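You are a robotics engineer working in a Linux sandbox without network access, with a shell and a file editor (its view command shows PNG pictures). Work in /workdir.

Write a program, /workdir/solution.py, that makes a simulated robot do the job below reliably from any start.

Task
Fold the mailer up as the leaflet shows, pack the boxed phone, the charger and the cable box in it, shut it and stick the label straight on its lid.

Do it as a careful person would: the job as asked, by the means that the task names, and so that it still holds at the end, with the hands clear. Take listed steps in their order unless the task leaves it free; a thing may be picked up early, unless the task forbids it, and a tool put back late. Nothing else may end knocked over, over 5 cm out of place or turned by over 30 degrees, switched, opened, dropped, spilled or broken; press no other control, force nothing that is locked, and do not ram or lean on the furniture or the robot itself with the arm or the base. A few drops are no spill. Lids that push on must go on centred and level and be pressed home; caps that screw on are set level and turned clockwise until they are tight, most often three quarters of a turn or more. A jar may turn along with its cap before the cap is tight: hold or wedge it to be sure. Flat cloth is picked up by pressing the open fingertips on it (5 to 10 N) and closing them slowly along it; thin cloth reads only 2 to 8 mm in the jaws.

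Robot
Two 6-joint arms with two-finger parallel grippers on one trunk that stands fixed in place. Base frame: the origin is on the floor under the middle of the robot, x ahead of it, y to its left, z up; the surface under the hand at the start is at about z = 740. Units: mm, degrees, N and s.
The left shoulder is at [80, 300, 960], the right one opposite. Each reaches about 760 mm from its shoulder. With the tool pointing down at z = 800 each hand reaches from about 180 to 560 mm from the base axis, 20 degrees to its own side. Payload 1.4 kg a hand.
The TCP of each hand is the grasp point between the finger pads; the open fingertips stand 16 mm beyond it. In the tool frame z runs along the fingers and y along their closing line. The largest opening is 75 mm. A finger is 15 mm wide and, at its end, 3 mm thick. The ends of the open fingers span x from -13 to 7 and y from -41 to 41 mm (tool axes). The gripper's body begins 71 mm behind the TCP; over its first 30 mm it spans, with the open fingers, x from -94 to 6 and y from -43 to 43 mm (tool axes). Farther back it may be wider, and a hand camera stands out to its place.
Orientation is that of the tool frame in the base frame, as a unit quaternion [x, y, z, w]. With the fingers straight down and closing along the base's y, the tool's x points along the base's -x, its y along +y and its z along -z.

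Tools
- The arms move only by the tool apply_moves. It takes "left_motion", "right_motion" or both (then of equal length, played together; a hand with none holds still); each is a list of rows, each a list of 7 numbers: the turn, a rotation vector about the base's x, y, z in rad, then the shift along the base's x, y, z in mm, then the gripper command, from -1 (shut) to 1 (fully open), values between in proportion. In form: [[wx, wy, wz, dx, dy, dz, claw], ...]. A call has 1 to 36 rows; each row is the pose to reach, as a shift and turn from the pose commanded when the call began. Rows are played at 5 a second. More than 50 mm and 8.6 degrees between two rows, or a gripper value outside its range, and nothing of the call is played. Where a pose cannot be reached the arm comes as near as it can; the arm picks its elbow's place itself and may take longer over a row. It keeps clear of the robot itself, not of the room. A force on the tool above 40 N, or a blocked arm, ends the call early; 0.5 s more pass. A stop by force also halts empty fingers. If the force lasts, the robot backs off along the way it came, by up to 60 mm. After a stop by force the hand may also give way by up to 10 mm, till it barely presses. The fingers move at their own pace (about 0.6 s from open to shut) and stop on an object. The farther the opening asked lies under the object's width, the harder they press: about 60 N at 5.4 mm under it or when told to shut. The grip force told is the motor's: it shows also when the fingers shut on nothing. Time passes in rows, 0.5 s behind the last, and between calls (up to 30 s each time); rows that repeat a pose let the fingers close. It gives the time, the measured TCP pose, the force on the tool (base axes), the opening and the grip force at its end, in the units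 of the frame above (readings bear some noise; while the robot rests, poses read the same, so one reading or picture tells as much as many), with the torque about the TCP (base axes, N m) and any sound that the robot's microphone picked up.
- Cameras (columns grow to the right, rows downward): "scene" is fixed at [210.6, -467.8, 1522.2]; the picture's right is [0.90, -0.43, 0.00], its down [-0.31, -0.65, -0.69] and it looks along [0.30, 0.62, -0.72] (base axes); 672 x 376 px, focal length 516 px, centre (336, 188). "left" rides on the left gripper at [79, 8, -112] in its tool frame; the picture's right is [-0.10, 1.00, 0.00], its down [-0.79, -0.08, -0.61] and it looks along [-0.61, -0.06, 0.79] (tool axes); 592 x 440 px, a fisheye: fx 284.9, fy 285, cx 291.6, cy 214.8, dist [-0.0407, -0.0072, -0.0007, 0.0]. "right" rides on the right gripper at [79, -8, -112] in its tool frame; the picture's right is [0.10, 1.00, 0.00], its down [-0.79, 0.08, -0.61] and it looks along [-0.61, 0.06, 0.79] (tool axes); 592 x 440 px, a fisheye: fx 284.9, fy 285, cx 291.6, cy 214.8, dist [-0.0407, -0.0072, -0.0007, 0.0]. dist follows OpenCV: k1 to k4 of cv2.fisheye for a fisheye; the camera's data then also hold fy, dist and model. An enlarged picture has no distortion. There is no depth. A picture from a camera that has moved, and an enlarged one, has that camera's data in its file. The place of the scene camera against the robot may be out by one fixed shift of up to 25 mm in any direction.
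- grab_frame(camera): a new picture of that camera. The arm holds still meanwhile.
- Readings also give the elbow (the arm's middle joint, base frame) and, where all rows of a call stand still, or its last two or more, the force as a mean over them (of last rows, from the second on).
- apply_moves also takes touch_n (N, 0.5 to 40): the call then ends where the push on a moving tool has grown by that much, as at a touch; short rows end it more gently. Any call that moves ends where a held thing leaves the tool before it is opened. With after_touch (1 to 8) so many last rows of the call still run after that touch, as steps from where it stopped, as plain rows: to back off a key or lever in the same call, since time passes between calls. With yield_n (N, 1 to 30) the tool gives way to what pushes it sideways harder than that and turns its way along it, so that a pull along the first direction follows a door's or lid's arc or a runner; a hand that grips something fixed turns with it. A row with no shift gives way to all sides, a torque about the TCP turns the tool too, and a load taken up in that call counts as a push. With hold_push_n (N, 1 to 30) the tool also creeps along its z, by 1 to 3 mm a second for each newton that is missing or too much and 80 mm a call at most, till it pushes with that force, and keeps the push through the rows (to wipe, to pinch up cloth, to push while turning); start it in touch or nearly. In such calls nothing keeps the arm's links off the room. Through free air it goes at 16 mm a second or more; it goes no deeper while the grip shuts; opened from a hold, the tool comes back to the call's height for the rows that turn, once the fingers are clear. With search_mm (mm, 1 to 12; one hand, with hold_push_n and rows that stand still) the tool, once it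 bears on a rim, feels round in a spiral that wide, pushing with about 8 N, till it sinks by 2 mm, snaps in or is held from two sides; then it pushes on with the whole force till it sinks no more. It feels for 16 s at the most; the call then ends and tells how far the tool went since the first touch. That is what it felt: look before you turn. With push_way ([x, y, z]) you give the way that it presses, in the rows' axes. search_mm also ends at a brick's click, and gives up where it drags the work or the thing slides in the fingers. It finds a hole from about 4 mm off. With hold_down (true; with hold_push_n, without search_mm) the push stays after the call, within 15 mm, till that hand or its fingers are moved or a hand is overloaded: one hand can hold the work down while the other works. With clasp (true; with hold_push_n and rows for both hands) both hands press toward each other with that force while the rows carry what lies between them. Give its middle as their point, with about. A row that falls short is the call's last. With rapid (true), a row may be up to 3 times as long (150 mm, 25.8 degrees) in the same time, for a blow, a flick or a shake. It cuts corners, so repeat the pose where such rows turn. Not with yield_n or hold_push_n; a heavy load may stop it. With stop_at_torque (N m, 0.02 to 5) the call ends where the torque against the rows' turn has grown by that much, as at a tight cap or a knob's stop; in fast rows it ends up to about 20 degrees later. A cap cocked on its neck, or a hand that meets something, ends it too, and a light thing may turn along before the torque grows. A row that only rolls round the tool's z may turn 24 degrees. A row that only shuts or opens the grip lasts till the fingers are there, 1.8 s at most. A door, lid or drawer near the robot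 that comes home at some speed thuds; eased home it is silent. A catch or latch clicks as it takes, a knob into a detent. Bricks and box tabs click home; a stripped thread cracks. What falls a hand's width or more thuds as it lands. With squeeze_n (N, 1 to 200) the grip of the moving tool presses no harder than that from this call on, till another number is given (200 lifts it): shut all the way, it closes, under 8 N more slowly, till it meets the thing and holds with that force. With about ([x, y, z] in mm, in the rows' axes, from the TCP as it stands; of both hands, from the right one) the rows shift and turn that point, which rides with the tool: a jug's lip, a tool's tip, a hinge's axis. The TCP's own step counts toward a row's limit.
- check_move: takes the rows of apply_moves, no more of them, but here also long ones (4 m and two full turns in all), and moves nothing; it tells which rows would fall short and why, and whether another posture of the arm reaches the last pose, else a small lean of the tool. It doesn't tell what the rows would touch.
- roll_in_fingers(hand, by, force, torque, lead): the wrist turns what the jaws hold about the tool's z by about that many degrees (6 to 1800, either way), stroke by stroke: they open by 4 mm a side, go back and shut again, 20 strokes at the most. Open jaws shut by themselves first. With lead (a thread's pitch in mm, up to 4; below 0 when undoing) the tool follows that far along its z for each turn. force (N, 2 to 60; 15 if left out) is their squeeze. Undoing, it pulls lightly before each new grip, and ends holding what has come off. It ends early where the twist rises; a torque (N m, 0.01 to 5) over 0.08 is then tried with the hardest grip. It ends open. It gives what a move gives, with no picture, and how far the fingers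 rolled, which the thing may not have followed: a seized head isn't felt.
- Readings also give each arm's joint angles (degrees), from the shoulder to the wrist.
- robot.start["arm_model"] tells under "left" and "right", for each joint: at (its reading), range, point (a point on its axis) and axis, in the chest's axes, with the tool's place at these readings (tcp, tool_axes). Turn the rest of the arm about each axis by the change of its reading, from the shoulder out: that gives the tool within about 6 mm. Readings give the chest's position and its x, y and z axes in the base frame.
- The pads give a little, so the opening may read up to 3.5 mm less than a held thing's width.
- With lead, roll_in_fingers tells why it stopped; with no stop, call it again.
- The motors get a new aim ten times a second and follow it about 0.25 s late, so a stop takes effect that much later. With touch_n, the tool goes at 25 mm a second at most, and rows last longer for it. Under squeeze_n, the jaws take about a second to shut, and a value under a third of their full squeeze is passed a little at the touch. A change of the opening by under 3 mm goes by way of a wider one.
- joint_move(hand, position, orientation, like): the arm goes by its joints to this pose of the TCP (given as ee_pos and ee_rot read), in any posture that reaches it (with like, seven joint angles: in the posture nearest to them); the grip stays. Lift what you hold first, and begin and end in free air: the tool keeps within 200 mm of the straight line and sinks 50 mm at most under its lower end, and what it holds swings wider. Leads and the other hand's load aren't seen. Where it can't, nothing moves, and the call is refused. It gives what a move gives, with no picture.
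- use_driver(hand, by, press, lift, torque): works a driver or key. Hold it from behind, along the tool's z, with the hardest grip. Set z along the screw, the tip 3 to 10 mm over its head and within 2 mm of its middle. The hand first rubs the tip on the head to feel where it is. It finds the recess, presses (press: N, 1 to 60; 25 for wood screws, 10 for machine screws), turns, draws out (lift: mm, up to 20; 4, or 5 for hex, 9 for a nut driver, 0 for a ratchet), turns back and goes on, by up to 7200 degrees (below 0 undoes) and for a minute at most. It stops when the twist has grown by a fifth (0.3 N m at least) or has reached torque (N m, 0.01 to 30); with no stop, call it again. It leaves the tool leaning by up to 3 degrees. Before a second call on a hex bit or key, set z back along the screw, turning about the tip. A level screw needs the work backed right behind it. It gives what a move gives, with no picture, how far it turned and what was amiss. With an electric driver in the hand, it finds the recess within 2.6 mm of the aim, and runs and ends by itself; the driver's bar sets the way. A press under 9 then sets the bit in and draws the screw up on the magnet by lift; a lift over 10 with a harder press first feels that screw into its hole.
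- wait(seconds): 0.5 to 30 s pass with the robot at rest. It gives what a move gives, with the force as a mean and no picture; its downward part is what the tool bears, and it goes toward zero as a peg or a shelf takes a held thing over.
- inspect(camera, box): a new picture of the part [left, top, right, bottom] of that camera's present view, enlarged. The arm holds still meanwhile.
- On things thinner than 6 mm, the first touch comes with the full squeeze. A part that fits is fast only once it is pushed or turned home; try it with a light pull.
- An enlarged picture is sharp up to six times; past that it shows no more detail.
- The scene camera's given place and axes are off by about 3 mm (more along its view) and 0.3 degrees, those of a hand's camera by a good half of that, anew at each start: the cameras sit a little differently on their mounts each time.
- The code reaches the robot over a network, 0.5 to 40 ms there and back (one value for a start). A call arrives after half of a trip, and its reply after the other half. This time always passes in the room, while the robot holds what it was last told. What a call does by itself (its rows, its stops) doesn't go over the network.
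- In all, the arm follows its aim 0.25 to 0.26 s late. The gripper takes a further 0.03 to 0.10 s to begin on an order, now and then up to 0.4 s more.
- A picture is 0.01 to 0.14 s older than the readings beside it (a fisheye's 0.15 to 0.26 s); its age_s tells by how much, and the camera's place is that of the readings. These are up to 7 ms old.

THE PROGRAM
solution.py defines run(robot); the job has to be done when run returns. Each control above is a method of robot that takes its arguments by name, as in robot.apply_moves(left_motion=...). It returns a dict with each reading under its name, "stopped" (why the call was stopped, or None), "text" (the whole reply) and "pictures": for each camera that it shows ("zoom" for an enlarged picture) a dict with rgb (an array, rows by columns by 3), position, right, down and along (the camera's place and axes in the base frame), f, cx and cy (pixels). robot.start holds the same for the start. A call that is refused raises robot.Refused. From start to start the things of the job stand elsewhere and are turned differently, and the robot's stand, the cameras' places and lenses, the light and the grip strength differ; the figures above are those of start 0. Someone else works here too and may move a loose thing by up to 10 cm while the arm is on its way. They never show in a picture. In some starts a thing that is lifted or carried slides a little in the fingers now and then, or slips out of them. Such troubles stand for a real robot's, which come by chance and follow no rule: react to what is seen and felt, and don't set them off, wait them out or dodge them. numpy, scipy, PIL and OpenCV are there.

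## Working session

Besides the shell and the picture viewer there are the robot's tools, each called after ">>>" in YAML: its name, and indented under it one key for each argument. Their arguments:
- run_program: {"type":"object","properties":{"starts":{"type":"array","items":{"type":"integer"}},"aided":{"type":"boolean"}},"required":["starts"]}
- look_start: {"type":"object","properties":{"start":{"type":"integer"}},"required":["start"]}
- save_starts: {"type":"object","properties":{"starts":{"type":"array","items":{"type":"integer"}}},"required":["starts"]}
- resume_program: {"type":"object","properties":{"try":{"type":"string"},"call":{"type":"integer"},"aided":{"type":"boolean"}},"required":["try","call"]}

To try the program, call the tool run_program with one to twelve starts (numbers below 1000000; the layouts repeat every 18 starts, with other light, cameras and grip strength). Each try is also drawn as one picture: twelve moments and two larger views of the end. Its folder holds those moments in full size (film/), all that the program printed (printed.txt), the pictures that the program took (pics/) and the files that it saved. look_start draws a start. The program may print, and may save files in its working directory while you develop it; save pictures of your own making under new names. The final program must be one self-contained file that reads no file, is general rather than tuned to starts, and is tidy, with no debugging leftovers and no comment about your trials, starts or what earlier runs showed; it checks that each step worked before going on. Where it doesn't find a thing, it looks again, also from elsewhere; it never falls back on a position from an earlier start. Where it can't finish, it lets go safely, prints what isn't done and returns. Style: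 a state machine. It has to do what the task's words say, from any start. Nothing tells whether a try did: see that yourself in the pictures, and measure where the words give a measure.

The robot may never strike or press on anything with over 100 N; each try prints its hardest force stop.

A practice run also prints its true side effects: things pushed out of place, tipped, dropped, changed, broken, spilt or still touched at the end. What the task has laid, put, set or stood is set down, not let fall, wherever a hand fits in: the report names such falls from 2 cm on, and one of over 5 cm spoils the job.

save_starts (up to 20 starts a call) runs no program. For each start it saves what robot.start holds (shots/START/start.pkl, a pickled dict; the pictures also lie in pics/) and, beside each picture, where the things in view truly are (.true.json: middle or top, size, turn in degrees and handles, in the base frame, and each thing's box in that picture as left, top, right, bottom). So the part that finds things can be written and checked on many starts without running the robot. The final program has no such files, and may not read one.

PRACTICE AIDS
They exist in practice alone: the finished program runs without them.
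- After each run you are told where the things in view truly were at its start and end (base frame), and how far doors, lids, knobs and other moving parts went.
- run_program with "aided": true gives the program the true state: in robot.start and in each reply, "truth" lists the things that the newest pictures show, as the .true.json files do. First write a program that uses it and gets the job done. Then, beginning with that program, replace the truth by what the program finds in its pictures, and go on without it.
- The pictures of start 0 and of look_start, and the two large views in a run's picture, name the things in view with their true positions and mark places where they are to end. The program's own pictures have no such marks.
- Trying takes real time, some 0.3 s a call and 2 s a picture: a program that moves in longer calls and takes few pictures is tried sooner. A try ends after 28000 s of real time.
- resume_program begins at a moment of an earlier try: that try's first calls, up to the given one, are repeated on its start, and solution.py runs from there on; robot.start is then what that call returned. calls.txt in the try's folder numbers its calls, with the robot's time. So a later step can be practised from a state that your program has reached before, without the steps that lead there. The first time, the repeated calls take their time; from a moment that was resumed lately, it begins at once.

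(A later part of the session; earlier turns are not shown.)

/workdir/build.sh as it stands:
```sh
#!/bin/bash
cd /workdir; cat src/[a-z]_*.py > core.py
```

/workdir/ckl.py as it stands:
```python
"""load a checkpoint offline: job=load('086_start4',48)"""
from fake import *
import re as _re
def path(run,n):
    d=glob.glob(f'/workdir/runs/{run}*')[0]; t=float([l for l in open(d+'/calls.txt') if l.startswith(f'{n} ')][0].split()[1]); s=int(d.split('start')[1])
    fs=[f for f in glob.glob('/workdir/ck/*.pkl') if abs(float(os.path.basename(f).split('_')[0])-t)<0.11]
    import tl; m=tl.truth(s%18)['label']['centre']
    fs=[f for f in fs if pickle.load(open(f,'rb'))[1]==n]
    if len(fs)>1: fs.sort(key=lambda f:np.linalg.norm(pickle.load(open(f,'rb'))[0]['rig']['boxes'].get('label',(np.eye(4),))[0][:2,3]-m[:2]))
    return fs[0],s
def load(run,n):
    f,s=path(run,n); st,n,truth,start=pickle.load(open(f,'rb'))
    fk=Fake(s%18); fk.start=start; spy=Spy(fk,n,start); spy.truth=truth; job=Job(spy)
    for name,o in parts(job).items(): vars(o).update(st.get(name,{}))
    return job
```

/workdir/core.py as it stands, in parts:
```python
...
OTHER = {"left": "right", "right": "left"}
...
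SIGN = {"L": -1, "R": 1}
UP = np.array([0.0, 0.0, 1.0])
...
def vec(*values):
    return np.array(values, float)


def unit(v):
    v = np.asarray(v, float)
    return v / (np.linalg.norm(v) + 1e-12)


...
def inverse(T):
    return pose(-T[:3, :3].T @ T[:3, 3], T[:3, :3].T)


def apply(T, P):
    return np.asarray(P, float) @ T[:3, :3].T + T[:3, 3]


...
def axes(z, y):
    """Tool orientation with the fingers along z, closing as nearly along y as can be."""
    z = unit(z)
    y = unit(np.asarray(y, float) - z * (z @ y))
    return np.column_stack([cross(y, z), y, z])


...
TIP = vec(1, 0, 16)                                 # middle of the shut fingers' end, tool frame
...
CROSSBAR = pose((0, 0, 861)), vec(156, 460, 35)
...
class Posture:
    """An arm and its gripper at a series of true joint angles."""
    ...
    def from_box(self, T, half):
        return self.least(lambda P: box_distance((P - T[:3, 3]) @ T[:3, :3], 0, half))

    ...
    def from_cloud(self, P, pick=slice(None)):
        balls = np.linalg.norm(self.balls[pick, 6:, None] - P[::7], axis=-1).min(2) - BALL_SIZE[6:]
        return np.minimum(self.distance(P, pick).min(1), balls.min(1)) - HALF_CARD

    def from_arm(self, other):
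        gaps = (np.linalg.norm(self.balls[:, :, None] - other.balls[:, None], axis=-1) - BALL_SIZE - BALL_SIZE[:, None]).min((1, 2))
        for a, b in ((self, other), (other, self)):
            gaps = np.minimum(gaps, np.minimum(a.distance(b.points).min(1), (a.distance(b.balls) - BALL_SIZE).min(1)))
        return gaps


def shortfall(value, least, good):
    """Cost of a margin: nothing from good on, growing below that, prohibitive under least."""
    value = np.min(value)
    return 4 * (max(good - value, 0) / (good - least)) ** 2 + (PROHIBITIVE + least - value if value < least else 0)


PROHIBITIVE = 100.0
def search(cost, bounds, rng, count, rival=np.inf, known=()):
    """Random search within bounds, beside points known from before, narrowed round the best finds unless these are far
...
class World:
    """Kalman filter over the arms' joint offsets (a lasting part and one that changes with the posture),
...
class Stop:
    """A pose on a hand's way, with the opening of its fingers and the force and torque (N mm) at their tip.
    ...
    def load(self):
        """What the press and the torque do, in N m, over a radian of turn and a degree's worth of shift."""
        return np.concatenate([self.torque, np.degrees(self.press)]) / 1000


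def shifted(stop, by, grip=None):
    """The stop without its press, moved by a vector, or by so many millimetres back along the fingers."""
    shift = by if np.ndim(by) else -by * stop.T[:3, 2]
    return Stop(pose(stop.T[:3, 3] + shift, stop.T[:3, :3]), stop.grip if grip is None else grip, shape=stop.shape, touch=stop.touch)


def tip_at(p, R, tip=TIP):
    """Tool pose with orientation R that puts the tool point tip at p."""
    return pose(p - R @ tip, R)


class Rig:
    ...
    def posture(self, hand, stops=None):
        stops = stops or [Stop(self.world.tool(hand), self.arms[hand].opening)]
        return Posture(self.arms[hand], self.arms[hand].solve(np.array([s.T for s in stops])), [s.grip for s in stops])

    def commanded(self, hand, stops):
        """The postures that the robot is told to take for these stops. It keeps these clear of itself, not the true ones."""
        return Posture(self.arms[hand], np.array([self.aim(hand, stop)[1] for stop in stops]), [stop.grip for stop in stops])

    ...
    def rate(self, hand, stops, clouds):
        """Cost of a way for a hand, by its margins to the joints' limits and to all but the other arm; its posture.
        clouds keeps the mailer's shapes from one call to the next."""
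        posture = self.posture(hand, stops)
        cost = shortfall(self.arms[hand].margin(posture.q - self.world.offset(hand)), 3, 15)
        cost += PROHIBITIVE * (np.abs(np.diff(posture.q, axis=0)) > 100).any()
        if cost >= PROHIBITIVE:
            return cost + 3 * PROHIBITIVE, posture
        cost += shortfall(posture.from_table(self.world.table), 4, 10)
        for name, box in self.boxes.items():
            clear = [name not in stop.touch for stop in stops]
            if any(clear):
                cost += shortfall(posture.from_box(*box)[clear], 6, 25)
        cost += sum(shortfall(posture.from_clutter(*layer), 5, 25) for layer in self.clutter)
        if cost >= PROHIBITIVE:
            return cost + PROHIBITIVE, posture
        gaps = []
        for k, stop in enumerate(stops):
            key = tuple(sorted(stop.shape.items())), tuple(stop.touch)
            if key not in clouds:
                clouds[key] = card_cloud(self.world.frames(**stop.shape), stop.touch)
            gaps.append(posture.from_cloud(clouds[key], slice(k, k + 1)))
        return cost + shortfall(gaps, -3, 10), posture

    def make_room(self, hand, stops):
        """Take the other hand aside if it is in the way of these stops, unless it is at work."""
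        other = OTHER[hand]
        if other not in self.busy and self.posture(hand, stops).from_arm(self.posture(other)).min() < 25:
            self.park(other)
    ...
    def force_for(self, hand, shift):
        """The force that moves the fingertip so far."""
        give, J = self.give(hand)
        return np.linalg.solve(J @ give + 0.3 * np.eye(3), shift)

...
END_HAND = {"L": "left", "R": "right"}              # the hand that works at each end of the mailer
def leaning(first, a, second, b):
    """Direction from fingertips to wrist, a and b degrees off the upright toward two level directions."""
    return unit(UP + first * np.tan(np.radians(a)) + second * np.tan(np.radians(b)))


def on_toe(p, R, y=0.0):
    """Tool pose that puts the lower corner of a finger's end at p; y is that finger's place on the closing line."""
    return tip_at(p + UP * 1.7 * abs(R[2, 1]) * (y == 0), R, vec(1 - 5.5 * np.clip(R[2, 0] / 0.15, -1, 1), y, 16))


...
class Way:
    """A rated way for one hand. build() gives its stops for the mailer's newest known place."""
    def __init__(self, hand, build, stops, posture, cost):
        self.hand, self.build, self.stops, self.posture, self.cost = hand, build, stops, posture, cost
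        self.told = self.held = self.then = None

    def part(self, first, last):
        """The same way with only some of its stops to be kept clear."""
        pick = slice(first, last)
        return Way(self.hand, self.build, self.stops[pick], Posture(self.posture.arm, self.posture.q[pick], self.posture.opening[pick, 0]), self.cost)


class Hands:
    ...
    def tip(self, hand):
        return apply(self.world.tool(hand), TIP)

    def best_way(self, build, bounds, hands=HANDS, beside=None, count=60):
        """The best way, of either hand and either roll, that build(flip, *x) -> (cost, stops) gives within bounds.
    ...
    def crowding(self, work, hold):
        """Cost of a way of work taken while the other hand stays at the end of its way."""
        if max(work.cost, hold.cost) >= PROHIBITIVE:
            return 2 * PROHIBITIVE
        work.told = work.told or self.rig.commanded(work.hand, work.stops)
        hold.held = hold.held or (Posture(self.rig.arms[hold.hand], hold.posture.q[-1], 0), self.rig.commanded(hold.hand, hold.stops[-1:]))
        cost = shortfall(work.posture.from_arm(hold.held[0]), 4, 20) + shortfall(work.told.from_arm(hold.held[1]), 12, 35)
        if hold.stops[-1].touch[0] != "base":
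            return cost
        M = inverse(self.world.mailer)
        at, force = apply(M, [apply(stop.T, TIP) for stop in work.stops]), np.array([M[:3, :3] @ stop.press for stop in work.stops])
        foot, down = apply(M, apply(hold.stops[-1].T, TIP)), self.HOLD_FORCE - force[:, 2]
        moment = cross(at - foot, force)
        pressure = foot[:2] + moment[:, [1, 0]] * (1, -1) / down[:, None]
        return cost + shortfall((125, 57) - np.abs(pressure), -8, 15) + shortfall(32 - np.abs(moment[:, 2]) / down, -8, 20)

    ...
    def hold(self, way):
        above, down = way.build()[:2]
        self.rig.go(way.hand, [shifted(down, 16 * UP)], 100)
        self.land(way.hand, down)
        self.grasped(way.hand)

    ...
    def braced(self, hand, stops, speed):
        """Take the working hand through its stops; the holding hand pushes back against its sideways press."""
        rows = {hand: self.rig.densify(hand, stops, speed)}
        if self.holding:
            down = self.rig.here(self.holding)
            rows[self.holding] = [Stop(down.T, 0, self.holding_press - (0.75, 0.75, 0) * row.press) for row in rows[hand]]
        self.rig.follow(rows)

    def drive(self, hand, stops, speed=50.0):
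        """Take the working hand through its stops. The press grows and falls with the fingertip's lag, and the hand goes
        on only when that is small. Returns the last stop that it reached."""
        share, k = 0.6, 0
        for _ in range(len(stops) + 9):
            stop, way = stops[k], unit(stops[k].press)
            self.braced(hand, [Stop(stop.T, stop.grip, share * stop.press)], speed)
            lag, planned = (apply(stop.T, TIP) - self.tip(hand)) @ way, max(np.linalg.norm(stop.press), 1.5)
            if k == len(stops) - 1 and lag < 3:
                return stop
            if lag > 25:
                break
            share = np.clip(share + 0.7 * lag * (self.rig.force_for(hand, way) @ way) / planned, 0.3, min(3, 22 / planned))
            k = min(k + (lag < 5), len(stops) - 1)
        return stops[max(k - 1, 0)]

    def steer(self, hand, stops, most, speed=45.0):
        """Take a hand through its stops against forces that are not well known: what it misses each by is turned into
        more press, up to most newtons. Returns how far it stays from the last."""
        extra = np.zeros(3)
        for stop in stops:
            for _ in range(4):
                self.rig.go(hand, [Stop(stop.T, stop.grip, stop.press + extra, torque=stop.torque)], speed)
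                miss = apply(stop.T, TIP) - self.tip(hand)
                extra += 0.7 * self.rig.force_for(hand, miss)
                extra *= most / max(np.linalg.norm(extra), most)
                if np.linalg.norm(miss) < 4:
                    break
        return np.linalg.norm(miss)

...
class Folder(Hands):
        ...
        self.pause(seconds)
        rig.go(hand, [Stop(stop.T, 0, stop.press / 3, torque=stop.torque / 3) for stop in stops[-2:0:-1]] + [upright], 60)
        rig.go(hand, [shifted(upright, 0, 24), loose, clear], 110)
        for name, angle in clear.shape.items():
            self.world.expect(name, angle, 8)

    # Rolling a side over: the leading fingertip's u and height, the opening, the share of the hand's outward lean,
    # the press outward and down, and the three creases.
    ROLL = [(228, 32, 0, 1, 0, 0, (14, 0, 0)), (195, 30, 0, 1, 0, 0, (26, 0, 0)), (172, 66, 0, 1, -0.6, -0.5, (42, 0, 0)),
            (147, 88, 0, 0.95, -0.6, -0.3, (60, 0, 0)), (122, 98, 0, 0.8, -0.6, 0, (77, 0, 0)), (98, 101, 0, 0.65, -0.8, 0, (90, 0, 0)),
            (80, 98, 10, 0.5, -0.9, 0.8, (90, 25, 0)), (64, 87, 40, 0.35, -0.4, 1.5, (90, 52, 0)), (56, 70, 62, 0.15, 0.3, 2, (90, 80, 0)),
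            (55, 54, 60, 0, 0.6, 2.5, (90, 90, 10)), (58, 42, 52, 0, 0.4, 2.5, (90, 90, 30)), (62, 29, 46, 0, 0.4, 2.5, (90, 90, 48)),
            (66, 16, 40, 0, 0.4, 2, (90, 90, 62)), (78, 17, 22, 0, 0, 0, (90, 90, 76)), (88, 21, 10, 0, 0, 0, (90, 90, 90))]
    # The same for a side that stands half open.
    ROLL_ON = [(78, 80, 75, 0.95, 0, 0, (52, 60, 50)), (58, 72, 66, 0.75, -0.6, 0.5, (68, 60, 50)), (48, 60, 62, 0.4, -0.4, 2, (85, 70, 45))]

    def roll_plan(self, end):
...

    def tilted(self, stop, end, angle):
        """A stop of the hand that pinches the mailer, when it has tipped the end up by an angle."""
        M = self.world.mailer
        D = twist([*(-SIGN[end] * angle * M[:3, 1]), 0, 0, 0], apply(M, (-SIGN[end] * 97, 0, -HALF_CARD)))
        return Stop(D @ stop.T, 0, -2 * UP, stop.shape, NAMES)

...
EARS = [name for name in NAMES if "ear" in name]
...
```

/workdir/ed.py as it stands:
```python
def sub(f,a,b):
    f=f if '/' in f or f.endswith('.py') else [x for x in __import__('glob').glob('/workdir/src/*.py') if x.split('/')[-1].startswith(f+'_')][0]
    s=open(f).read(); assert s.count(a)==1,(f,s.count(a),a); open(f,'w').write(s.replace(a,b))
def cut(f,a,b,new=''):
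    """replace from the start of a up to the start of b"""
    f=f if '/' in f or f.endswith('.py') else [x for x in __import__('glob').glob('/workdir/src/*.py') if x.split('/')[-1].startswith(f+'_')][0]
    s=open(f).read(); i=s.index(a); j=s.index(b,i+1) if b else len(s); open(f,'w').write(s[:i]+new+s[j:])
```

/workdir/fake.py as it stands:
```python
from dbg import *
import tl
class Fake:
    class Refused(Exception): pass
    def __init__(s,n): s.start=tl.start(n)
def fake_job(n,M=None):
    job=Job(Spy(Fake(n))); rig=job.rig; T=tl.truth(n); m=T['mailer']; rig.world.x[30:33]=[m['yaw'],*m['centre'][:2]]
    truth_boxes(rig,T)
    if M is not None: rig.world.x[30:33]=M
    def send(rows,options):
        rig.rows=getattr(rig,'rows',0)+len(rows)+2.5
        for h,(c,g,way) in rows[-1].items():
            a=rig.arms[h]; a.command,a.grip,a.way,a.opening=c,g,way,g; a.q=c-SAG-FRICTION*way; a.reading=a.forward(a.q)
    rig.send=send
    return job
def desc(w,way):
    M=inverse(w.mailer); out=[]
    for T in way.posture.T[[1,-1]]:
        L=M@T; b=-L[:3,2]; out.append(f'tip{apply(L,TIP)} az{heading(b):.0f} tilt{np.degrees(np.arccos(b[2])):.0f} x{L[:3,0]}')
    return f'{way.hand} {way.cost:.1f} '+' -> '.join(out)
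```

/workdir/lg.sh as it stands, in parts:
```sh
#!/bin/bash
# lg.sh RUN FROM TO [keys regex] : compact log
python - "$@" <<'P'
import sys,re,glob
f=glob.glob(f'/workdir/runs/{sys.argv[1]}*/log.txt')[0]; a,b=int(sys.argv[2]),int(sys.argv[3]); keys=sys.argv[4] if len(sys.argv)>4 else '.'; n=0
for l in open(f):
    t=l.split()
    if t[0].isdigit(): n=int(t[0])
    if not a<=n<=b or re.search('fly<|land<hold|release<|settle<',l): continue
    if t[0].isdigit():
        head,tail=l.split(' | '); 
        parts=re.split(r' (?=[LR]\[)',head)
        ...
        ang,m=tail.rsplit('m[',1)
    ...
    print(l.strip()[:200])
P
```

View /workdir/tmp.png

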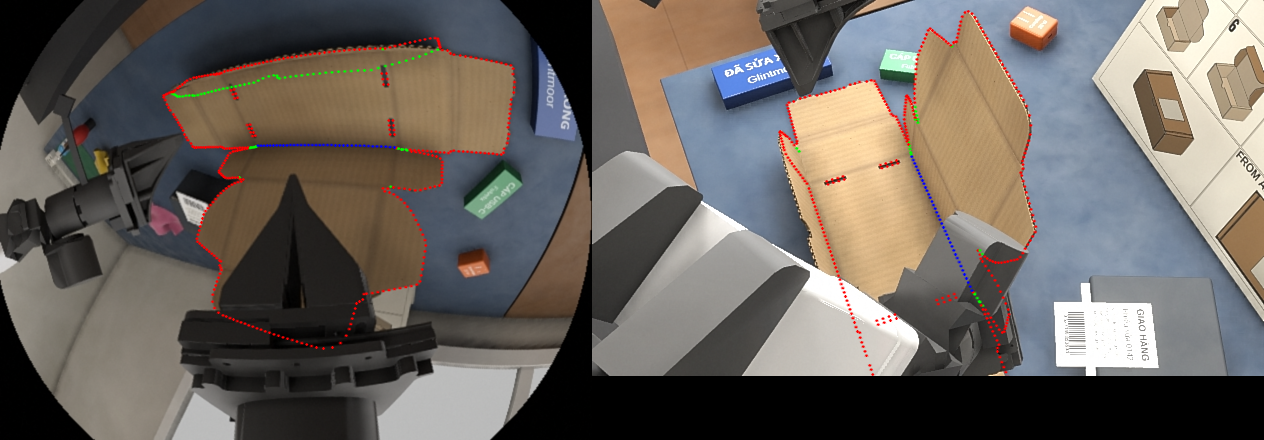

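```bash
cd /workdir; export OMP_NUM_THREADS=1; cp -r src old/src_1235; cat > e1.py <<'E'
from ed import *
# commanded postures keep off the trunk
sub('e','''            gaps.append(posture.from_cloud(clouds[key], slice(k, k + 1)))
        return cost + shortfall(gaps, -3, 10), posture''','''            gaps.append(posture.from_cloud(clouds[key], slice(k, k + 1)))
        cost += shortfall(gaps, -3, 10)
        hardest = max(stops, key=lambda stop: np.linalg.norm(stop.press))
        if cost < PROHIBITIVE and np.linalg.norm(hardest.press) > 5:
            told = self.commanded(hand, [hardest])
            cost += shortfall(min(told.points[..., 0].min() - CROSSBAR[1][0], told.from_box(*CROSSBAR)[0] + 10), 14, 40)
        return cost, posture''')
sub('g','''        cost = shortfall(work.posture.from_arm(hold.held[0]), 4, 20) + shortfall(work.told.from_arm(hold.held[1]), 12, 35)
''','''        cost = shortfall(work.posture.from_arm(hold.held[0]), 4, 20) + shortfall(work.told.from_arm(hold.held[1]), 12, 35)
        if work.lets_go:
            leaving = self.rig.commanded(hold.hand, [shifted(hold.stops[-1], 0), hold.stops[0]])
            cost += shortfall(leaving.from_arm(self.rig.commanded(work.hand, work.stops[-1:])), 15, 40)
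''')
sub('g','''        self.told = self.held = self.then = None
''','''        self.told = self.held = self.then = None
        self.lets_go = False                                # whether the other hand stops holding at its last stop
''')
sub('g','''        return Way(self.hand, self.build, self.stops[pick], Posture(self.posture.arm, self.posture.q[pick], self.posture.opening[pick, 0]), self.cost)
''','''        way = Way(self.hand, self.build, self.stops[pick], Posture(self.posture.arm, self.posture.q[pick], self.posture.opening[pick, 0]), self.cost)
        way.lets_go = last is not None and self.stops[last - 1].press.any()
        return way
''')
# drive: keep the fingertip from sliding along the panel
cut('g','    def drive(self, hand, stops, speed=50.0):','    def steer(','''    def drive(self, hand, stops, speed=50.0):
        """Take the working hand through its stops. The press grows and falls with the fingertip's lag, a side force keeps
        the fingertip from straying, and the hand goes on only when both errors are small. Returns the last stop reached."""
        share, aside, k = 0.6, np.zeros(3), 0
        for _ in range(len(stops) + 10):
            stop, way = stops[k], unit(stops[k].press)
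            aside -= way * (aside @ way)
            self.braced(hand, [Stop(stop.T, stop.grip, share * stop.press + aside)], speed)
            miss = apply(stop.T, TIP) - self.tip(hand)
            lag, planned = miss @ way, max(np.linalg.norm(stop.press), 1.5)
            astray = np.linalg.norm(miss - lag * way)
            if k == len(stops) - 1 and lag < 3 and astray < 12:
                return stop
            if lag > 25 or astray > 30:
                break
            share = np.clip(share + 0.7 * lag * (self.rig.force_for(hand, way) @ way) / planned, 0.3, min(3, 22 / planned))
            aside += self.rig.force_for(hand, unit(miss - lag * way) * max(astray - 3.5, 0))
            aside *= planned / max(np.linalg.norm(aside) * 1.7, planned)
            k = min(k + (lag < 5 and astray < 12), len(stops) - 1)
        return stops[max(k - 1, 0)]

''')
cut('g','    ROLL = [','    def tilted(','''    ROLL = [(228, 32, 0, 1, 0, 0, (14, 0, 0)), (188, 28, 0, 1, 0, 0, (26, 0, 0)), (174, 67, 0, 1, -0.6, -0.5, (42, 0, 0)),
            (148, 89, 0, 0.95, -0.6, -0.3, (60, 0, 0)), (122, 100, 0, 0.8, -0.6, 0, (77, 0, 0)), (98, 102, 0, 0.65, -0.8, 0, (90, 0, 0)),
            (80, 98, 10, 0.5, -0.9, 0.8, (90, 25, 0)), (64, 87, 40, 0.35, -0.4, 1.5, (90, 52, 0)), (56, 70, 62, 0.15, 0.3, 2, (90, 80, 0)),
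            (55, 54, 60, 0, 0.6, 2.5, (90, 90, 10)), (58, 42, 52, 0, 0.4, 2.5, (90, 90, 30)), (62, 29, 46, 0, 0.4, 2.5, (90, 90, 48)),
            (66, 16, 40, 0, 0.4, 2, (90, 90, 62)), (78, 17, 22, 0, 0, 0, (90, 90, 76)), (88, 21, 10, 0, 0, 0, (90, 90, 90))]
    # The same for a side that stands half open: the outer finger sets the outer wall upright first.
    ROLL_ON = [(114, 86, 62, 1, 0, 0, (50, 35, 70)), (78, 90, 62, 1, -1.5, 0, (66, 35, 70)), (58, 88, 62, 1, -2, 0, (88, 35, 70)),
               (56, 66, 50, 0.45, -2, 0, (90, 35, 70)), (57, 44, 46, 0, -0.5, 2, (90, 45, 72))]

    def roll_plan(self, end):
        """What rolls a side over the ears: one finger pushes it up from below and takes the inner wall round and down,
        while the other comes down outside the outer wall, till the two pinch the double wall."""
        s, names = SIGN[end], ("outer" + end, "top" + end, "inner" + end)
        touch = names + ("front ear" + end, "back ear" + end)
        outer, top, inner = (self.world.angles[name] for name in names)
        steps = self.ROLL if outer < 25 else self.ROLL[11:] if outer + top + inner > 235 else self.ROLL_ON + self.ROLL[11:]

        def build(flip, v, forward, outward):
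            M = self.world.mailer
            out, stops = s * M[:3, 0], []
            for u, height, grip, lean, across, down, angles in steps:
                R = axes(-leaning(-M[:3, 1], forward * (0.3 + 0.7 * lean), out, outward * lean), flip * out)
                T = tip_at(apply(M, (s * u, v, height)), R, vec(1, -flip * grip / 2, 16))
                stops.append(Stop(T, grip, across * out - down * UP, dict(zip(names, angles)), touch))
            done = shifted(stops[-1], 0, 36)
            cost = ((v + 5) / 25) ** 2 + ((forward - 10) / 20) ** 2 + ((outward - 46) / 6) ** 2
            return cost, [shifted(stops[0], 60)] + stops + [done, shifted(done, 70)]
        return build, [(-30, 10), (-10, 30), (36, 54)]

    def pinched(self, roll, v, lean):
        """The stop at which the hand of a roll pinches the double wall at v, leaning toward the front wall."""
        M, last = self.world.mailer, roll.build()[-3]
        R = axes(-leaning(-M[:3, 1], lean, M[:3, 0], 0), last.T[:3, 1])
        at = apply(inverse(M), apply(last.T, TIP))
        return Stop(tip_at(apply(M, (at[0], v, at[2])), R), last.grip, shape=last.shape, touch=last.touch)

    def seat_ways(self, roll, end):
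        """Ways for the hand of a roll to pinch the double wall, and for the other to press on its top meanwhile,
        with the end of its fingers across the inner edge."""
        s, flip_of = SIGN[end], None

        def build(flip, v, inward, backward, pinch_v, lean):
            M, last = self.world.mailer, roll.stops[-3]
            out = s * M[:3, 0]
            T = on_toe(apply(M, (s * 86.5, v, 61.5)), axes(-leaning(-out, inward, M[:3, 1], backward), flip * M[:3, 1]))
            down = Stop(T, 0, 3.5 * out - 27 * UP, last.shape, last.touch)
            return ((inward - 26) / 7) ** 2 + (backward / 25) ** 2, [shifted(down, 45 * UP - 20 * out), down]
        return build

''')
E
python e1.py; ./build.sh; cat > t6.py <<'E'
from ckl import *
from core import *
import time
job=load('090_start5',197) if 0 else load('090_start5',185); rig=job.rig; f=job.folder; w=job.world
for n in EARS: w.x[World.HINGE[n]]=88
for place in [(-90,380,0),(-90,430,-50),(-90,340,60)]:
  w.x[30:33]=place
  for end in 'RL':
    hand=END_HAND[end]
    roll=f.best_way(*f.roll_plan(end),[hand]); b=f.seat_ways(roll,end); out=[]
    for pv,lean in ((-25,3),(-25,20),(-20,35),(10,0),(20,-15)):
        st=f.pinched(roll,pv,lean); c,po=rig.rate(hand,[st],{}); pin=Way(hand,None,[st],po,c)
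        def build(flip,*x): return b(flip,*x,0,0)
        way=f.best_way(build,[(-45,45),(15,45),(-45,35)],[OTHER[hand]],lambda way:f.crowding(way,pin),60)
        L=inverse(w.mailer)@way.stops[1].T
        out.append(f'{pv},{lean}: {c:.0f}+{way.cost:.0f}+{f.crowding(way,pin):.0f} v{apply(L,TIP)[1]:.0f} z{L[:3,2].round(1)}')
    print(place,end,round(roll.cost),'\n   ','\n    '.join(out))
E
time python t6.py
```

```text
(-90, 380, 0) R 0 
    -25,3: 0+2+269 v-45 z[ 0.4  0.5 -0.8]
    -25,20: 0+106+200 v16 z[ 0.5 -0.3 -0.8]
    -20,35: 1+1+242 v21 z[ 0.4 -0.3 -0.9]
    10,0: 164+0+200 v4 z[ 0.4 -0.  -0.9]
    20,-15: 156+0+200 v-12 z[ 0.4  0.  -0.9]
(-90, 380, 0) L 4 
    -25,3: 0+5+264 v-30 z[-0.6  0.3 -0.7]
    -25,20: 0+108+200 v-35 z[-0.3  0.7 -0.7]
    -20,35: 1+6+239 v29 z[-0.6 -0.3 -0.8]
    10,0: 161+0+200 v38 z[-0.4 -0.  -0.9]
    20,-15: 166+0+200 v9 z[-0.4 -0.  -0.9]
(-90, 430, -50) R 12 
    -25,3: 0+4+269 v-35 z[ 0.6  0.3 -0.7]
    -25,20: 0+5+291 v-45 z[ 0.4  0.6 -0.6]
    -20,35: 1+11+246 v44 z[ 0.7 -0.1 -0.7]
    10,0: 153+0+200 v-2 z[ 0.4  0.  -0.9]
    20,-15: 159+0+200 v-11 z[ 0.4  0.  -0.9]
(-90, 430, -50) L 0 
    -25,3: 0+4+266 v-33 z[-0.6  0.4 -0.7]
    -25,20: 0+5+287 v-45 z[-0.4  0.6 -0.6]
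    -20,35: 1+11+252 v31 z[-0.7 -0.2 -0.7]
    10,0: 155+0+200 v-14 z[-0.4  0.  -0.9]
    20,-15: 433+0+200 v7 z[-0.4  0.  -0.9]
(-90, 340, 60) R 0 
    -25,3: 0+8+262 v-41 z[ 0.7  0.3 -0.7]
    -25,20: 0+104+200 v45 z[ 0.4 -0.2 -0.9]
    -20,35: 206+0+200 v21 z[ 0.4  0.  -0.9]
    10,0: 140+0+200 v24 z[ 0.4 -0.  -0.9]
    20,-15: 156+0+200 v5 z[ 0.4 -0.  -0.9]
(-90, 340, 60) L 207 
    -25,3: 206+0+200 v-34 z[-0.4 -0.  -0.9]
    -25,20: 204+0+200 v-14 z[-0.4 -0.  -0.9]
    -20,35: 210+0+200 v-27 z[-0.4  0.  -0.9]
    10,0: 210+0+200 v31 z[-0.4  0.  -0.9]
    20,-15: 212+0+200 v-1 z[-0.4 -0.  -0.9]
real	0m15.729s
user	0m15.638s
sys	0m0.060s
```

```bash
cd /workdir
cat > tlk.py <<'E'
import re,sys,glob
for f in sorted(glob.glob('runs/0[6-9]*/log.txt')):
    if len(sys.argv)>1 and not re.search(sys.argv[1],f): continue
    cur=None
    for l in open(f):
        t=l.split()
        if 'click' in l and cur is not None: cur.append('CLICK')
        if not t[0].isdigit(): continue
        a=dict(re.findall(r'(\w+)=(-?\d+)',l))
        inroll=re.search(r'roll|lock',t[2])
        if inroll and cur is None: cur=[f.split('/')[1],t[0]]; mx={}; b0=a.get('back'); seen=False
        if cur is not None and not inroll and not t[2].startswith('take'):
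            print(*cur); cur=None
        if cur is None: continue
        e=max('LR',key=lambda e:int(a.get('outer'+e,0))*(int(a.get('top'+e,0))>0)-200*(int(a.get('inner'+e,0))>90 and not mx.get(e)))
        for k in 'LR':
            if 0<int(a.get('inner'+k,0))<60 and int(a.get('outer'+k,0))>30: mx[k]=1
        if t[2].startswith('lock'):
            if not seen: cur.append(f"B{b0}->{a.get('back')} F{a.get('front')} be{a.get('be'+e)} maxtop{mx.get('t'+e)} |"); seen=True
            m=re.search(r'felt\[[^\]]* (-[12]\d)\] F\d+ o(\d+\.\d)/(\d+)',' '.join(p for p in re.split(r' (?=[LR]\[)',l.split(' | ')[0]) if p.startswith(e+'[')))
            if m: cur.append(f"S{m[3]}F{m[1][1:]}:{a.get('top'+e)}")
        else: mx['t'+e]=max(mx.get('t'+e,0),int(a.get('top'+e,0)))
    if cur: print(*cur)
E
python tlk.py '08[0-9]|090' | cut -c1-170; grep "^crimp" runs/090_start*/out.txt runs/086_start*/out.txt | grep CK | grep -o "^runs/[0-9]*_start[0-9]*\|back=[0-9]*\|beL=-[0-9]*\|beR=-[0-9]*" | tr '\n' ' ' | sed 's/runs\//\n/g' | head -30
```

```text
086_start10 233
086_start10 269
086_start8 230 CLICK
086_start8 334
090_start10 246 B75->75 F87 be87 maxtop29 | S59F25:24 S59F26:24 S59F26:24 S59F25:24
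090_start14 249 B80->82 F88 be90 maxtop76 | S14F24:63 S34F24:63 S19F26:64 S21F26:65
090_start14 292 BNone->81 F86 beNone maxtop0 | S0F17:30 S0F18:32 S0F17:38 S0F17:38 S0F18:35 S0F18:35
090_start2 306 B82->84 F86 be90 maxtop88 | S21F23:70 S26F24:70 S24F25:69 S18F24:70
090_start2 360 B82->85 F85 be78 maxtop148 | S53F14:155 S28F12:161 S28F11:167 S36F10:164 S47F29:165
090_start2 395 B84->84 F86 be91 maxtop165 | S5F20:160 S2F21:142 S2F20:142
090_start4 253 B82->84 F87 be90 maxtop90 | S32F27:69 CLICK S19F25:80
090_start4 352 B84->None F88 be90 maxtop97 | S26F25:69 S27F25:73 S35F27:75 S32F25:75
090_start4 397 BNone->None F88 be90 maxtop75 | S31F24:76 S31F25:77 S34F25:77 S31F25:77
090_start4 430 BNone->None F87 be90 maxtop77 | S32F24:77 S31F26:76 S34F27:78 S31F25:78
090_start4 463 BNone->None F88 be90 maxtop78 | S32F25:78 S31F25:77 S34F25:77 S28F26:77
090_start4 496 BNone->None F88 be90 maxtop77 | S32F24:78 S32F26:78 S34F27:79 S30F25:78
090_start5 268 B76->79 F87 be90 maxtop68 | S20F22:60 S14F22:61 S33F24:60 S24F24:60
090_start5 311 B80->81 F87 be82 maxtop35 | S51F10:33 S0F19:34 S0F19:34 S0F18:30 S0F18:29 S0F18:28
090_start7 283 B80->82 F88 be90 maxtop78 | S28F25:66 S28F25:72 S36F26:68 S36F26:68
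090_start7 326 B79->79 F85 beNone maxtop0 | S0F16:27 S0F16:29 S0F16:29 S0F16:28
090_start9 252 B80->82 F87 be90 maxtop78 | S19F23:68 S7F19:69 S17F22:68 S14F25:67
090_start9 295 B80->82 F87 beNone maxtop0 | S54F10:None S0F16:24 S0F16:26 S0F17:26 S0F16:26
090_start9 337 B79->78 F87 be93 maxtop52 | S7F18:44 S6F17:41 S10F17:44 S0F17:28 S0F17:28
090_start9 383 BNone->75 F86 be89 maxtop24 | S28F25:34 S23F25:33 S23F27:32 S24F25:34
090_start9 421 B74->74 F86 be86 maxtop29 | S26F20:48 S27F19:42 S8F18:36 S30F19:45

090_start0 beL=-9 beR=-9 back=90 
090_start1 back=118 
090_start10 beR=-5 beL=-5 back=82 
090_start10 beL=-4 back=74 
090_start10 beL=-4 back=86 
090_start10 beL=-4 back=86 
090_start10 beL=-4 back=72 
090_start10 beL=-4 back=51 
090_start12 beL=-9 beR=-9 back=83 
090_start14 back=82 beL=-8 beR=-8 
090_start2 beR=-29 back=88 beL=-29 
090_start3 back=113 
090_start4 back=92 beR=-12 beL=-12 
090_start5 back=84 beL=-12 beR=-12 
090_start7 back=81 
090_start9 beL=-6 back=82 beR=-6 grep: runs/086_start*/out.txt: No such file or directory
```

```bash
cd /workdir; cat > tb.py <<'E'
import re,sys,glob
key=sys.argv[2]
for f in sorted(glob.glob('runs/*/log.txt')):
    if not re.search(sys.argv[1],f): continue
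    out=[];last=None;grp=None;vals=[]
    for l in open(f):
        t=l.split()
        if t[0]=='=====' : 
            if t[1]!='look': out.append('|'+t[1][:6])
            continue
        if not t[0].isdigit(): continue
        if t[2].startswith('lock'): break
        a=dict(re.findall(r'(\w+)=(-?\d+)',l))
        if key in a:
            v=int(a[key])
            if len(vals)>=2 and (v-vals[-1])*(vals[-1]-vals[-2])>0 and not out[-1].startswith('|'): vals[-1]=v; out[-1]=str(v)
            elif not vals or abs(v-vals[-1])>1: vals.append(v); out.append(str(v))
    s=' '.join(out); print(f.split('/')[1], s[s.find('|crimp' if key=='back' else '|raise_f'[:7]):][:200])
E
python tb.py '090_start(0|2|4|5|7|9|10|12|14)/|086_start8' back; ./lg.sh 090_start4 136 148 '(back|lid|be)' | cut -c1-150; ./lg.sh 090_start5 212 226 '(back|be)' | cut -c1-150
```

```text
086_start8 |crimp_ 141 84 |raise_ |make_s 81 86 76 89 83 85 |make_s |make_s
090_start0 |crimp_ 86 82 141 90 |raise_ 82 |make_s 80 |make_s |make_s 77 |make_s
090_start10 |crimp_ 116 82 |raise_ |make_s 73 86 75
090_start12 |crimp_ 140 83 |raise_ |make_s 78 81
090_start14 |crimp_ 140 82 |raise_ |make_s 78 83 75 92 79
090_start2 |crimp_ 142 88 |raise_ |make_s 82 84 78 87 82 84
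090_start4 |crimp_ 141 92 |raise_ 84 |make_s 76 91 82 84
090_start5 |crimp_ 142 84 |raise_ |make_s 75 88 76 78
090_start7 |crimp_ 139 81 |raise_ |raise_ 78 |make_s 75 80 72 90 79 81
090_start9 |crimp_ 140 82 |raise_ |make_s 76 92 80 82
136 steer L[-48 66 147] e[1 3 -2] felt[0 0 0] o16/1 lid=2 back=82 345  -11 -89  0
137 crimp L[-48 66 148] e[2 3 -1] felt[0 0 0] o4/7 lid=2 back=85 345  -11 -89  0
138 braced L[-48 2 139] e[2 -12 -3] felt[0 -3 -11] o2/51 R[100 -24 -1] e[3 2 -1] felt[0 1 -17] lid=-11 back=116 345  -11 -89  0
140 withdraw R[112 -37 78] e[-1 4 4] felt[-1 0 -2] lid=-11 back=116 345  -11 -89  0
141 crimp L[-51 -29 118] e[-2 -10 -1] felt[1 2 -24] o2/51 lid=-32 beR=-8 back=141 343  -9 -91  0
143 crimp L[-50 81 150 ] e[0 4 3] felt[0 0 -2] o2/51 lid=-16 beR=-12 back=92 358  -9 -90  2
144 crimp L[-57 124 231] e[1 4 1] felt[1 1 -1] o75/0 beR=-12 lid=-16 356  -8 -89  0
===== look
track 147  496/537 d[0 3 -0] back:84!92
===== raise_front
212 braced R[104 24 31] e[0 -2 -2] felt[0 -1 0] beR=80 back=79 432  -47 -98  0
213 braced R[95 22 30] e[1 -2 -1] felt[-1 0 0] beR=93 back=79 432  -47 -98  0
214 braced R[83 27 33] e[-2 2 3] felt[0 0 0] beR=109 back=75 432  -47 -98  0
215 braced R[77 31 30] e[0 3 3] felt[-1 1 -1] beR=119 back=75 432  -47 -98  0
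216 braced R[69 36 26 ] e[1 5 3] felt[-1 1 -1] beR=137 back=75 432  -47 -98  0
217 braced R[62 42 22] e[1 5 3] felt[-1 1 -1] beR=156 back=75 432  -47 -98  0
219 braced R[144 8 56] e[0 -1 -2 ] felt[1 -1 1] beR=92 432  -47 -98  0
track 222  434/475 d[-0 3 -4]
track 224  286/334 d[-0 2 -1]
225 push R[121 -67 34] e[-1 0 -1 ] felt[1 0 1] beR=92 back=75 beL=-12 432  -47 -98  0
226 braced R[122 -56 35 ] e[-3 3 2] felt[1 1 1] beR=92 back=75 beL=-12 434  -46 -97  0
```

```bash
cd /workdir; grep -h "lock<" runs/090_start{4,5,7,9,14,2}/log.txt | grep -o "felt\[[^]]* -2[0-9]\] F[0-9]* o[0-9.]*/[0-9]*" | sed 's/felt\[.* -/-/; s/\]//' | head -40 | tr '\n' ';'; echo; sed -n '/def expect/,/def support/p' src/d_world.py | head -50; cat src/i_shut.py; sed -n '/^def drive/,/^def early/p' dbg.py
```

```text
-27 F19 o8.6/32;-25 F24 o9.0/19;-25 F19 o8.6/26;-25 F22 o8.8/27;-27 F28 o8.6/35;-25 F20 o8.8/32;-24 F17 o8.8/31;-25 F18 o8.8/31;-25 F18 o8.8/34;-25 F19 o8.8/31;-24 F18 o8.8/32;-26 F23 o8.8/31;-27 F25 o8.8/34;-25 F29 o8.8/31;-25 F19 o8.8/32;-25 F21 o8.8/31;-25 F19 o8.8/34;-26 F19 o8.8/28;-24 F17 o8.8/32;-26 F24 o8.8/32;-27 F27 o8.8/34;-25 F20 o8.8/30;-22 F23 o9.0/20;-22 F16 o8.8/14;-24 F18 o8.4/33;-24 F20 o8.6/24;-25 F18 o8.7/28;-25 F21 o8.7/28;-26 F29 o8.7/36;-26 F29 o8.4/36;-23 F20 o8.8/19;-22 F14 o8.8/17;-25 F18 o8.8/14;-25 F27 o35.4/28;-25 F28 o35.4/23;-27 F28 o34.3/23;-25 F28 o35.4/24;-20 F20 o47.6/26;-24 F18 o8.8/14;-24 F21 o8.5/34;
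    def expect(self, name, angle, sigma):
        self.reset(self.HINGE[name], angle, sigma)

    def loosen(self, turn_sigma, shift_sigma, bend_sigma=0):
        """The mailer may have moved, and its hinges that are neither flat nor locked may have bent, by about this much."""
        self.P[[30, 31, 32], [30, 31, 32]] += vec(turn_sigma, shift_sigma, shift_sigma) ** 2
        for k in self.HINGE.values():
            self.P[k, k] += bend_sigma ** 2 * (abs(self.x[k]) > 5 and self.P[k, k] > FIXED ** 2)

    def lock(self, end):
        for name, angle in (("outer", 90), ("top", 80), ("inner", 100), ("front ear", 91), ("back ear", 91)):
            self.expect(name + end, angle, FIXED)

    def offset(self, hand):
        return self.x[self.OFFSET[hand]] + self.x[self.LOCAL[hand]]

    def drift(self, hand, degrees):
        """An arm's joints have moved so far: what was known of its local offsets fades."""
        local, kept = self.LOCAL[hand], np.exp(-degrees / 70 - 0.03)
        self.x[local] *= kept
        self.P[local, :] *= kept
        self.P[:, local] *= kept
        self.P[local, local] += np.diag((1 - kept ** 2) * self.LOCAL_SIGMA ** 2)

    def lower(self, hand, by, sigma):
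        """A hand has been found to be lower than thought, by about so much."""
        arm, H = self.arms[hand], np.zeros(self.SIZE)
        H[self.OFFSET[hand]] = H[self.LOCAL[hand]] = arm.jacobian(arm.q, arm.reading[:3, 3])[5]
        self.P[self.LOCAL[hand], self.LOCAL[hand]] += np.diag(4 * self.LOCAL_SIGMA ** 2)
        gain = self.P @ H / (H @ self.P @ H + sigma ** 2)
        self.x -= gain * by
        self.P -= np.outer(gain, H @ self.P)

    def true_joints(self, hand, q, way):
        return q + self.offset(hand) - LASH * way

    def tool(self, hand):
        arm = self.arms[hand]
        return self.correction(hand, arm.q, arm.way) @ arm.reading

    def correction(self, hand, q, way):
        arm = self.arms[hand]
        return arm.forward(self.true_joints(hand, q, way)) @ inverse(arm.forward(q))

    def placed(self, view):
        """The picture with its camera's best known place, the point it turns about, and how the state moves it."""
        J = np.zeros((6, self.SIZE))
        if view.camera == "scene":
            J[:, self.SCENE] = np.eye(6)
            return moved(view.raw, twist(self.x[self.SCENE], view.raw["position"])), view.raw["position"], J

# ---------------------------------------------------------------- shutting

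class Closer(Folder):
    """The handgrips that fold the lid's wings and flap and shut the mailer."""

    def clamp_plan(self, bend=None):
        """What holds the open lid by its flap. With bend, it goes on to fold the flap so far, the lid leaning back."""
        world = self.world

        def build(flip, u, lean):
            def stop(lid, flap, grip=0):
                shape = {"lid": lid, "flap": flap}
                frames = world.frames(**shape)
                T = frames["flap"] @ tip_at(vec(u, 246, 0), axes((np.tan(np.radians(lean)), -1, 0), flip * UP))
                (crease, axis), moment = hinge_line(frames, "flap"), crease_moment("flap", 0, flap)
                force, arm = frames["lid"][:3, :3] @ vec(0, -6, -moment / 100), crease - apply(T, TIP)
                return Stop(T, grip, force, shape, ("lid", "flap"), axis * moment + cross(arm - axis * (arm @ axis), force))
            shut = stop(-12, 102 - world.angles["back"])
            round_it = Stop(shut.T, 70, touch=shut.touch)
            stops = [shifted(round_it, 55), round_it, shut]
            if bend:
                loose = stop(-15, crease_rest(bend) + 4)
                loose = Stop(loose.T, 30, shape=loose.shape, touch=loose.touch)
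                stops += [stop(*step) for step in ((-20, 40), (-25, 62), (-25, 84), (-25, bend))] + [loose, shifted(loose, 60)]
            return (u / 40) ** 2 + (lean / 30) ** 2, stops
        return build, [(-45, 45), (-42, 42)]

    def bend(self, way, seconds):
        rig, hand = self.rig, way.hand
        *stops, loose, clear = way.build()[3:]
        rig.make_room(hand, stops)
        rig.go(hand, stops, 60)
        self.pause(seconds)
        rig.go(hand, [shifted(stops[-2], 0), shifted(loose, 0, 0), loose, clear], 90)
        rig.busy.discard(hand)
        self.holding = None
        for name, angle in loose.shape.items():
            self.world.expect(name, angle, 8)

    def wing_plan(self, end):
        s = SIGN[end]
        return self.push_plan("wing" + end, "wing" + end, ((134.8 * s, 170), (134.8 * s, 198)), 143, 16)

    # Tucking in: the angle of the lid from the table behind, the flap's, and the hand's lean toward the front.
    TUCK = [(90, 70, 0), (107, 78, 0), (122, 90, 0), (133, 106, 5), (143, 119, 19), (152, 121, 28), (160, 116, 30)]

    def tuck_plan(self):
        """What shuts the lid: one fingertip draws it down by the flap till the other comes to lie on it; the two bend
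        the flap between them and guide it in behind the front wall, and the second presses the lid home."""
        world = self.world

        def build(flip, u, high, low):
            M, wall, stops = world.mailer, world.angles["back"], []

            def orientation(lid, lean):
                aside = np.interp(lid, (95, 135), (high, low))
                return turn(M[:3, 0] * lean) @ axes(-leaning(M[:3, 0], aside, UP, 0), flip * M[:3, 1])

            def stop(lid, flap, lean):
                shape = {"back": max(wall, 88), "lid": lid - max(wall, 88), "flap": flap} if stops else {}
                frames, R = world.frames(**shape), orientation(lid, lean)
                p, normal = apply(frames["flap"], (u, 259, -HALF_CARD)), frames["lid"][:3, 2]
                grip = (apply(frames["lid"], (u, 200, -HALF_CARD)) - p) @ normal / (flip * R[:, 1] @ normal) if lid > 120 else 44
                press = np.interp(lid, (60, 120), (1, 3)) * -UP + np.interp(lid, (115, 145), (0, 3.5)) * M[:3, 1]
                return Stop(on_toe(p, R, -flip * grip / 2), grip, press, shape, ("lid", "flap", "front"))

            def on_lid(lid, flap, v, force):
                shape = {"back": 90, "lid": lid - 90, "flap": flap}
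                T = on_toe(apply(world.frames(**shape)["lid"], (u, v, -HALF_CARD)), orientation(lid, 0), flip * 30)
                return Stop(T, 60, -force * UP, shape, ("lid", "flap", "front"))
            for step in [(wall + world.angles["lid"], world.angles["flap"], 0)] + self.TUCK:
                stops.append(stop(*step))
            stops += [on_lid(165, 100, 198, 3), on_lid(172, 95, 202, 4), on_lid(181, 90, 205, 8)]
            return (u / 30) ** 2 + (high / 40) ** 2 + (low / 15) ** 2, [shifted(stops[0], 45), shifted(stops[0], 10)] + stops + [shifted(stops[-1], 70)]
        return build, [(-30, 30), (-45, 45), (-35, 35)]

    def backstop_way(self, work):
        """A way to stand shut fingers on the table behind the mailer, in line with the push of a way of work."""
        M = self.world.mailer
        line, shape = apply(inverse(M), apply(work.stops[-5].T, TIP))[0], work.stops[0].shape

        def build(flip, u, aside, behind, roll):
            M = self.world.mailer
            R = axes(-leaning(M[:3, 0], aside, M[:3, 1], behind), flip * polar(roll))
            down = Stop(on_toe(apply(M, (line + u, 61, -HALF_CARD)), R), 0, -self.HOLD_FORCE * UP, shape, ("back", "base"))
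            low = apply(inverse(M) @ down.T, GRIPPER_AT[:16])
            cost = shortfall((low[TIPS:, 1] - 0.06 * low[TIPS:, 2]).min() - low[:TIPS, 1].min(), -2, 2)
            down.T[:3, 3] += M[:3, 1] * (55 - low[:TIPS, 1].min())
            behind_it = shifted(down, 17 * M[:3, 1] + 8 * UP)
            return cost + (u / 12) ** 2, [shifted(behind_it, 70), behind_it, down]
        return self.best_way(build, [(-20, 20), (-58, 58), (0, 35), (-90, 90)], [OTHER[work.hand]],
                             lambda way: self.crowding(work, way), 120)

    def back_up(self, way):
        above, behind, down = way.build()
        self.rig.travel(way.hand, [above, behind, down])
        self.rig.go(way.hand, [behind], 90)
        self.land(way.hand, down)
        self.grasped(way.hand)

    def draw_lid(self, way):
        """Draw the lid forward and keep it there, which leaves room behind the mailer."""
        above, ready, *stops = way.build()[:5]
        self.rig.go(way.hand, [ready, shifted(stops[0], 0)] + stops[1:], 60)
        for name, angle in stops[-1].shape.items():
            self.world.expect(name, angle, 8)
        self.rig.busy.add(way.hand)

    def tuck(self, way):
        rig, hand = self.rig, way.hand
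        *stops, clear = way.build()[5:]
        self.steer(hand, stops[:-3], 8)
        rig.go(hand, stops[-3:], 40)
        self.pause(6)
        rig.go(hand, [shifted(stops[-1], 0), shifted(stops[-1], 15 * UP)], 20)
        rig.go(hand, [clear], 90)
        rig.busy.discard(hand)
        for name, angle in clear.shape.items():
            self.world.expect(name, angle, 4)
def drive(robot,troubles=3,until=None,before=None,again=2,most=1600):
    real=sys.stdout; sys.stdout=open('out.txt','w',buffering=1)
    try:
        job,resumed=restore(robot); watched(job,troubles,lambda job:job.rig.robot.last['clock']>most or until and until(job),again)
        if resumed: job.tries.clear()
        if before: before(job)
        job.run()
    except KeyboardInterrupt: pass
    except Exception:
        import traceback; print(traceback.format_exc()[-900:])
    sys.stdout=real; print(open('out.txt').read().splitlines()[-1][:60])
TRUE_NAME={'phone':'boxed phone'}
def true_of(job,name):
    t=job.rig.robot.truth[TRUE_NAME.get(name,name)]; return np.array([*t['centre'],t['yaw'],t.get('tilt',0)]).round().astype(int)
def early_tests(robot):
```

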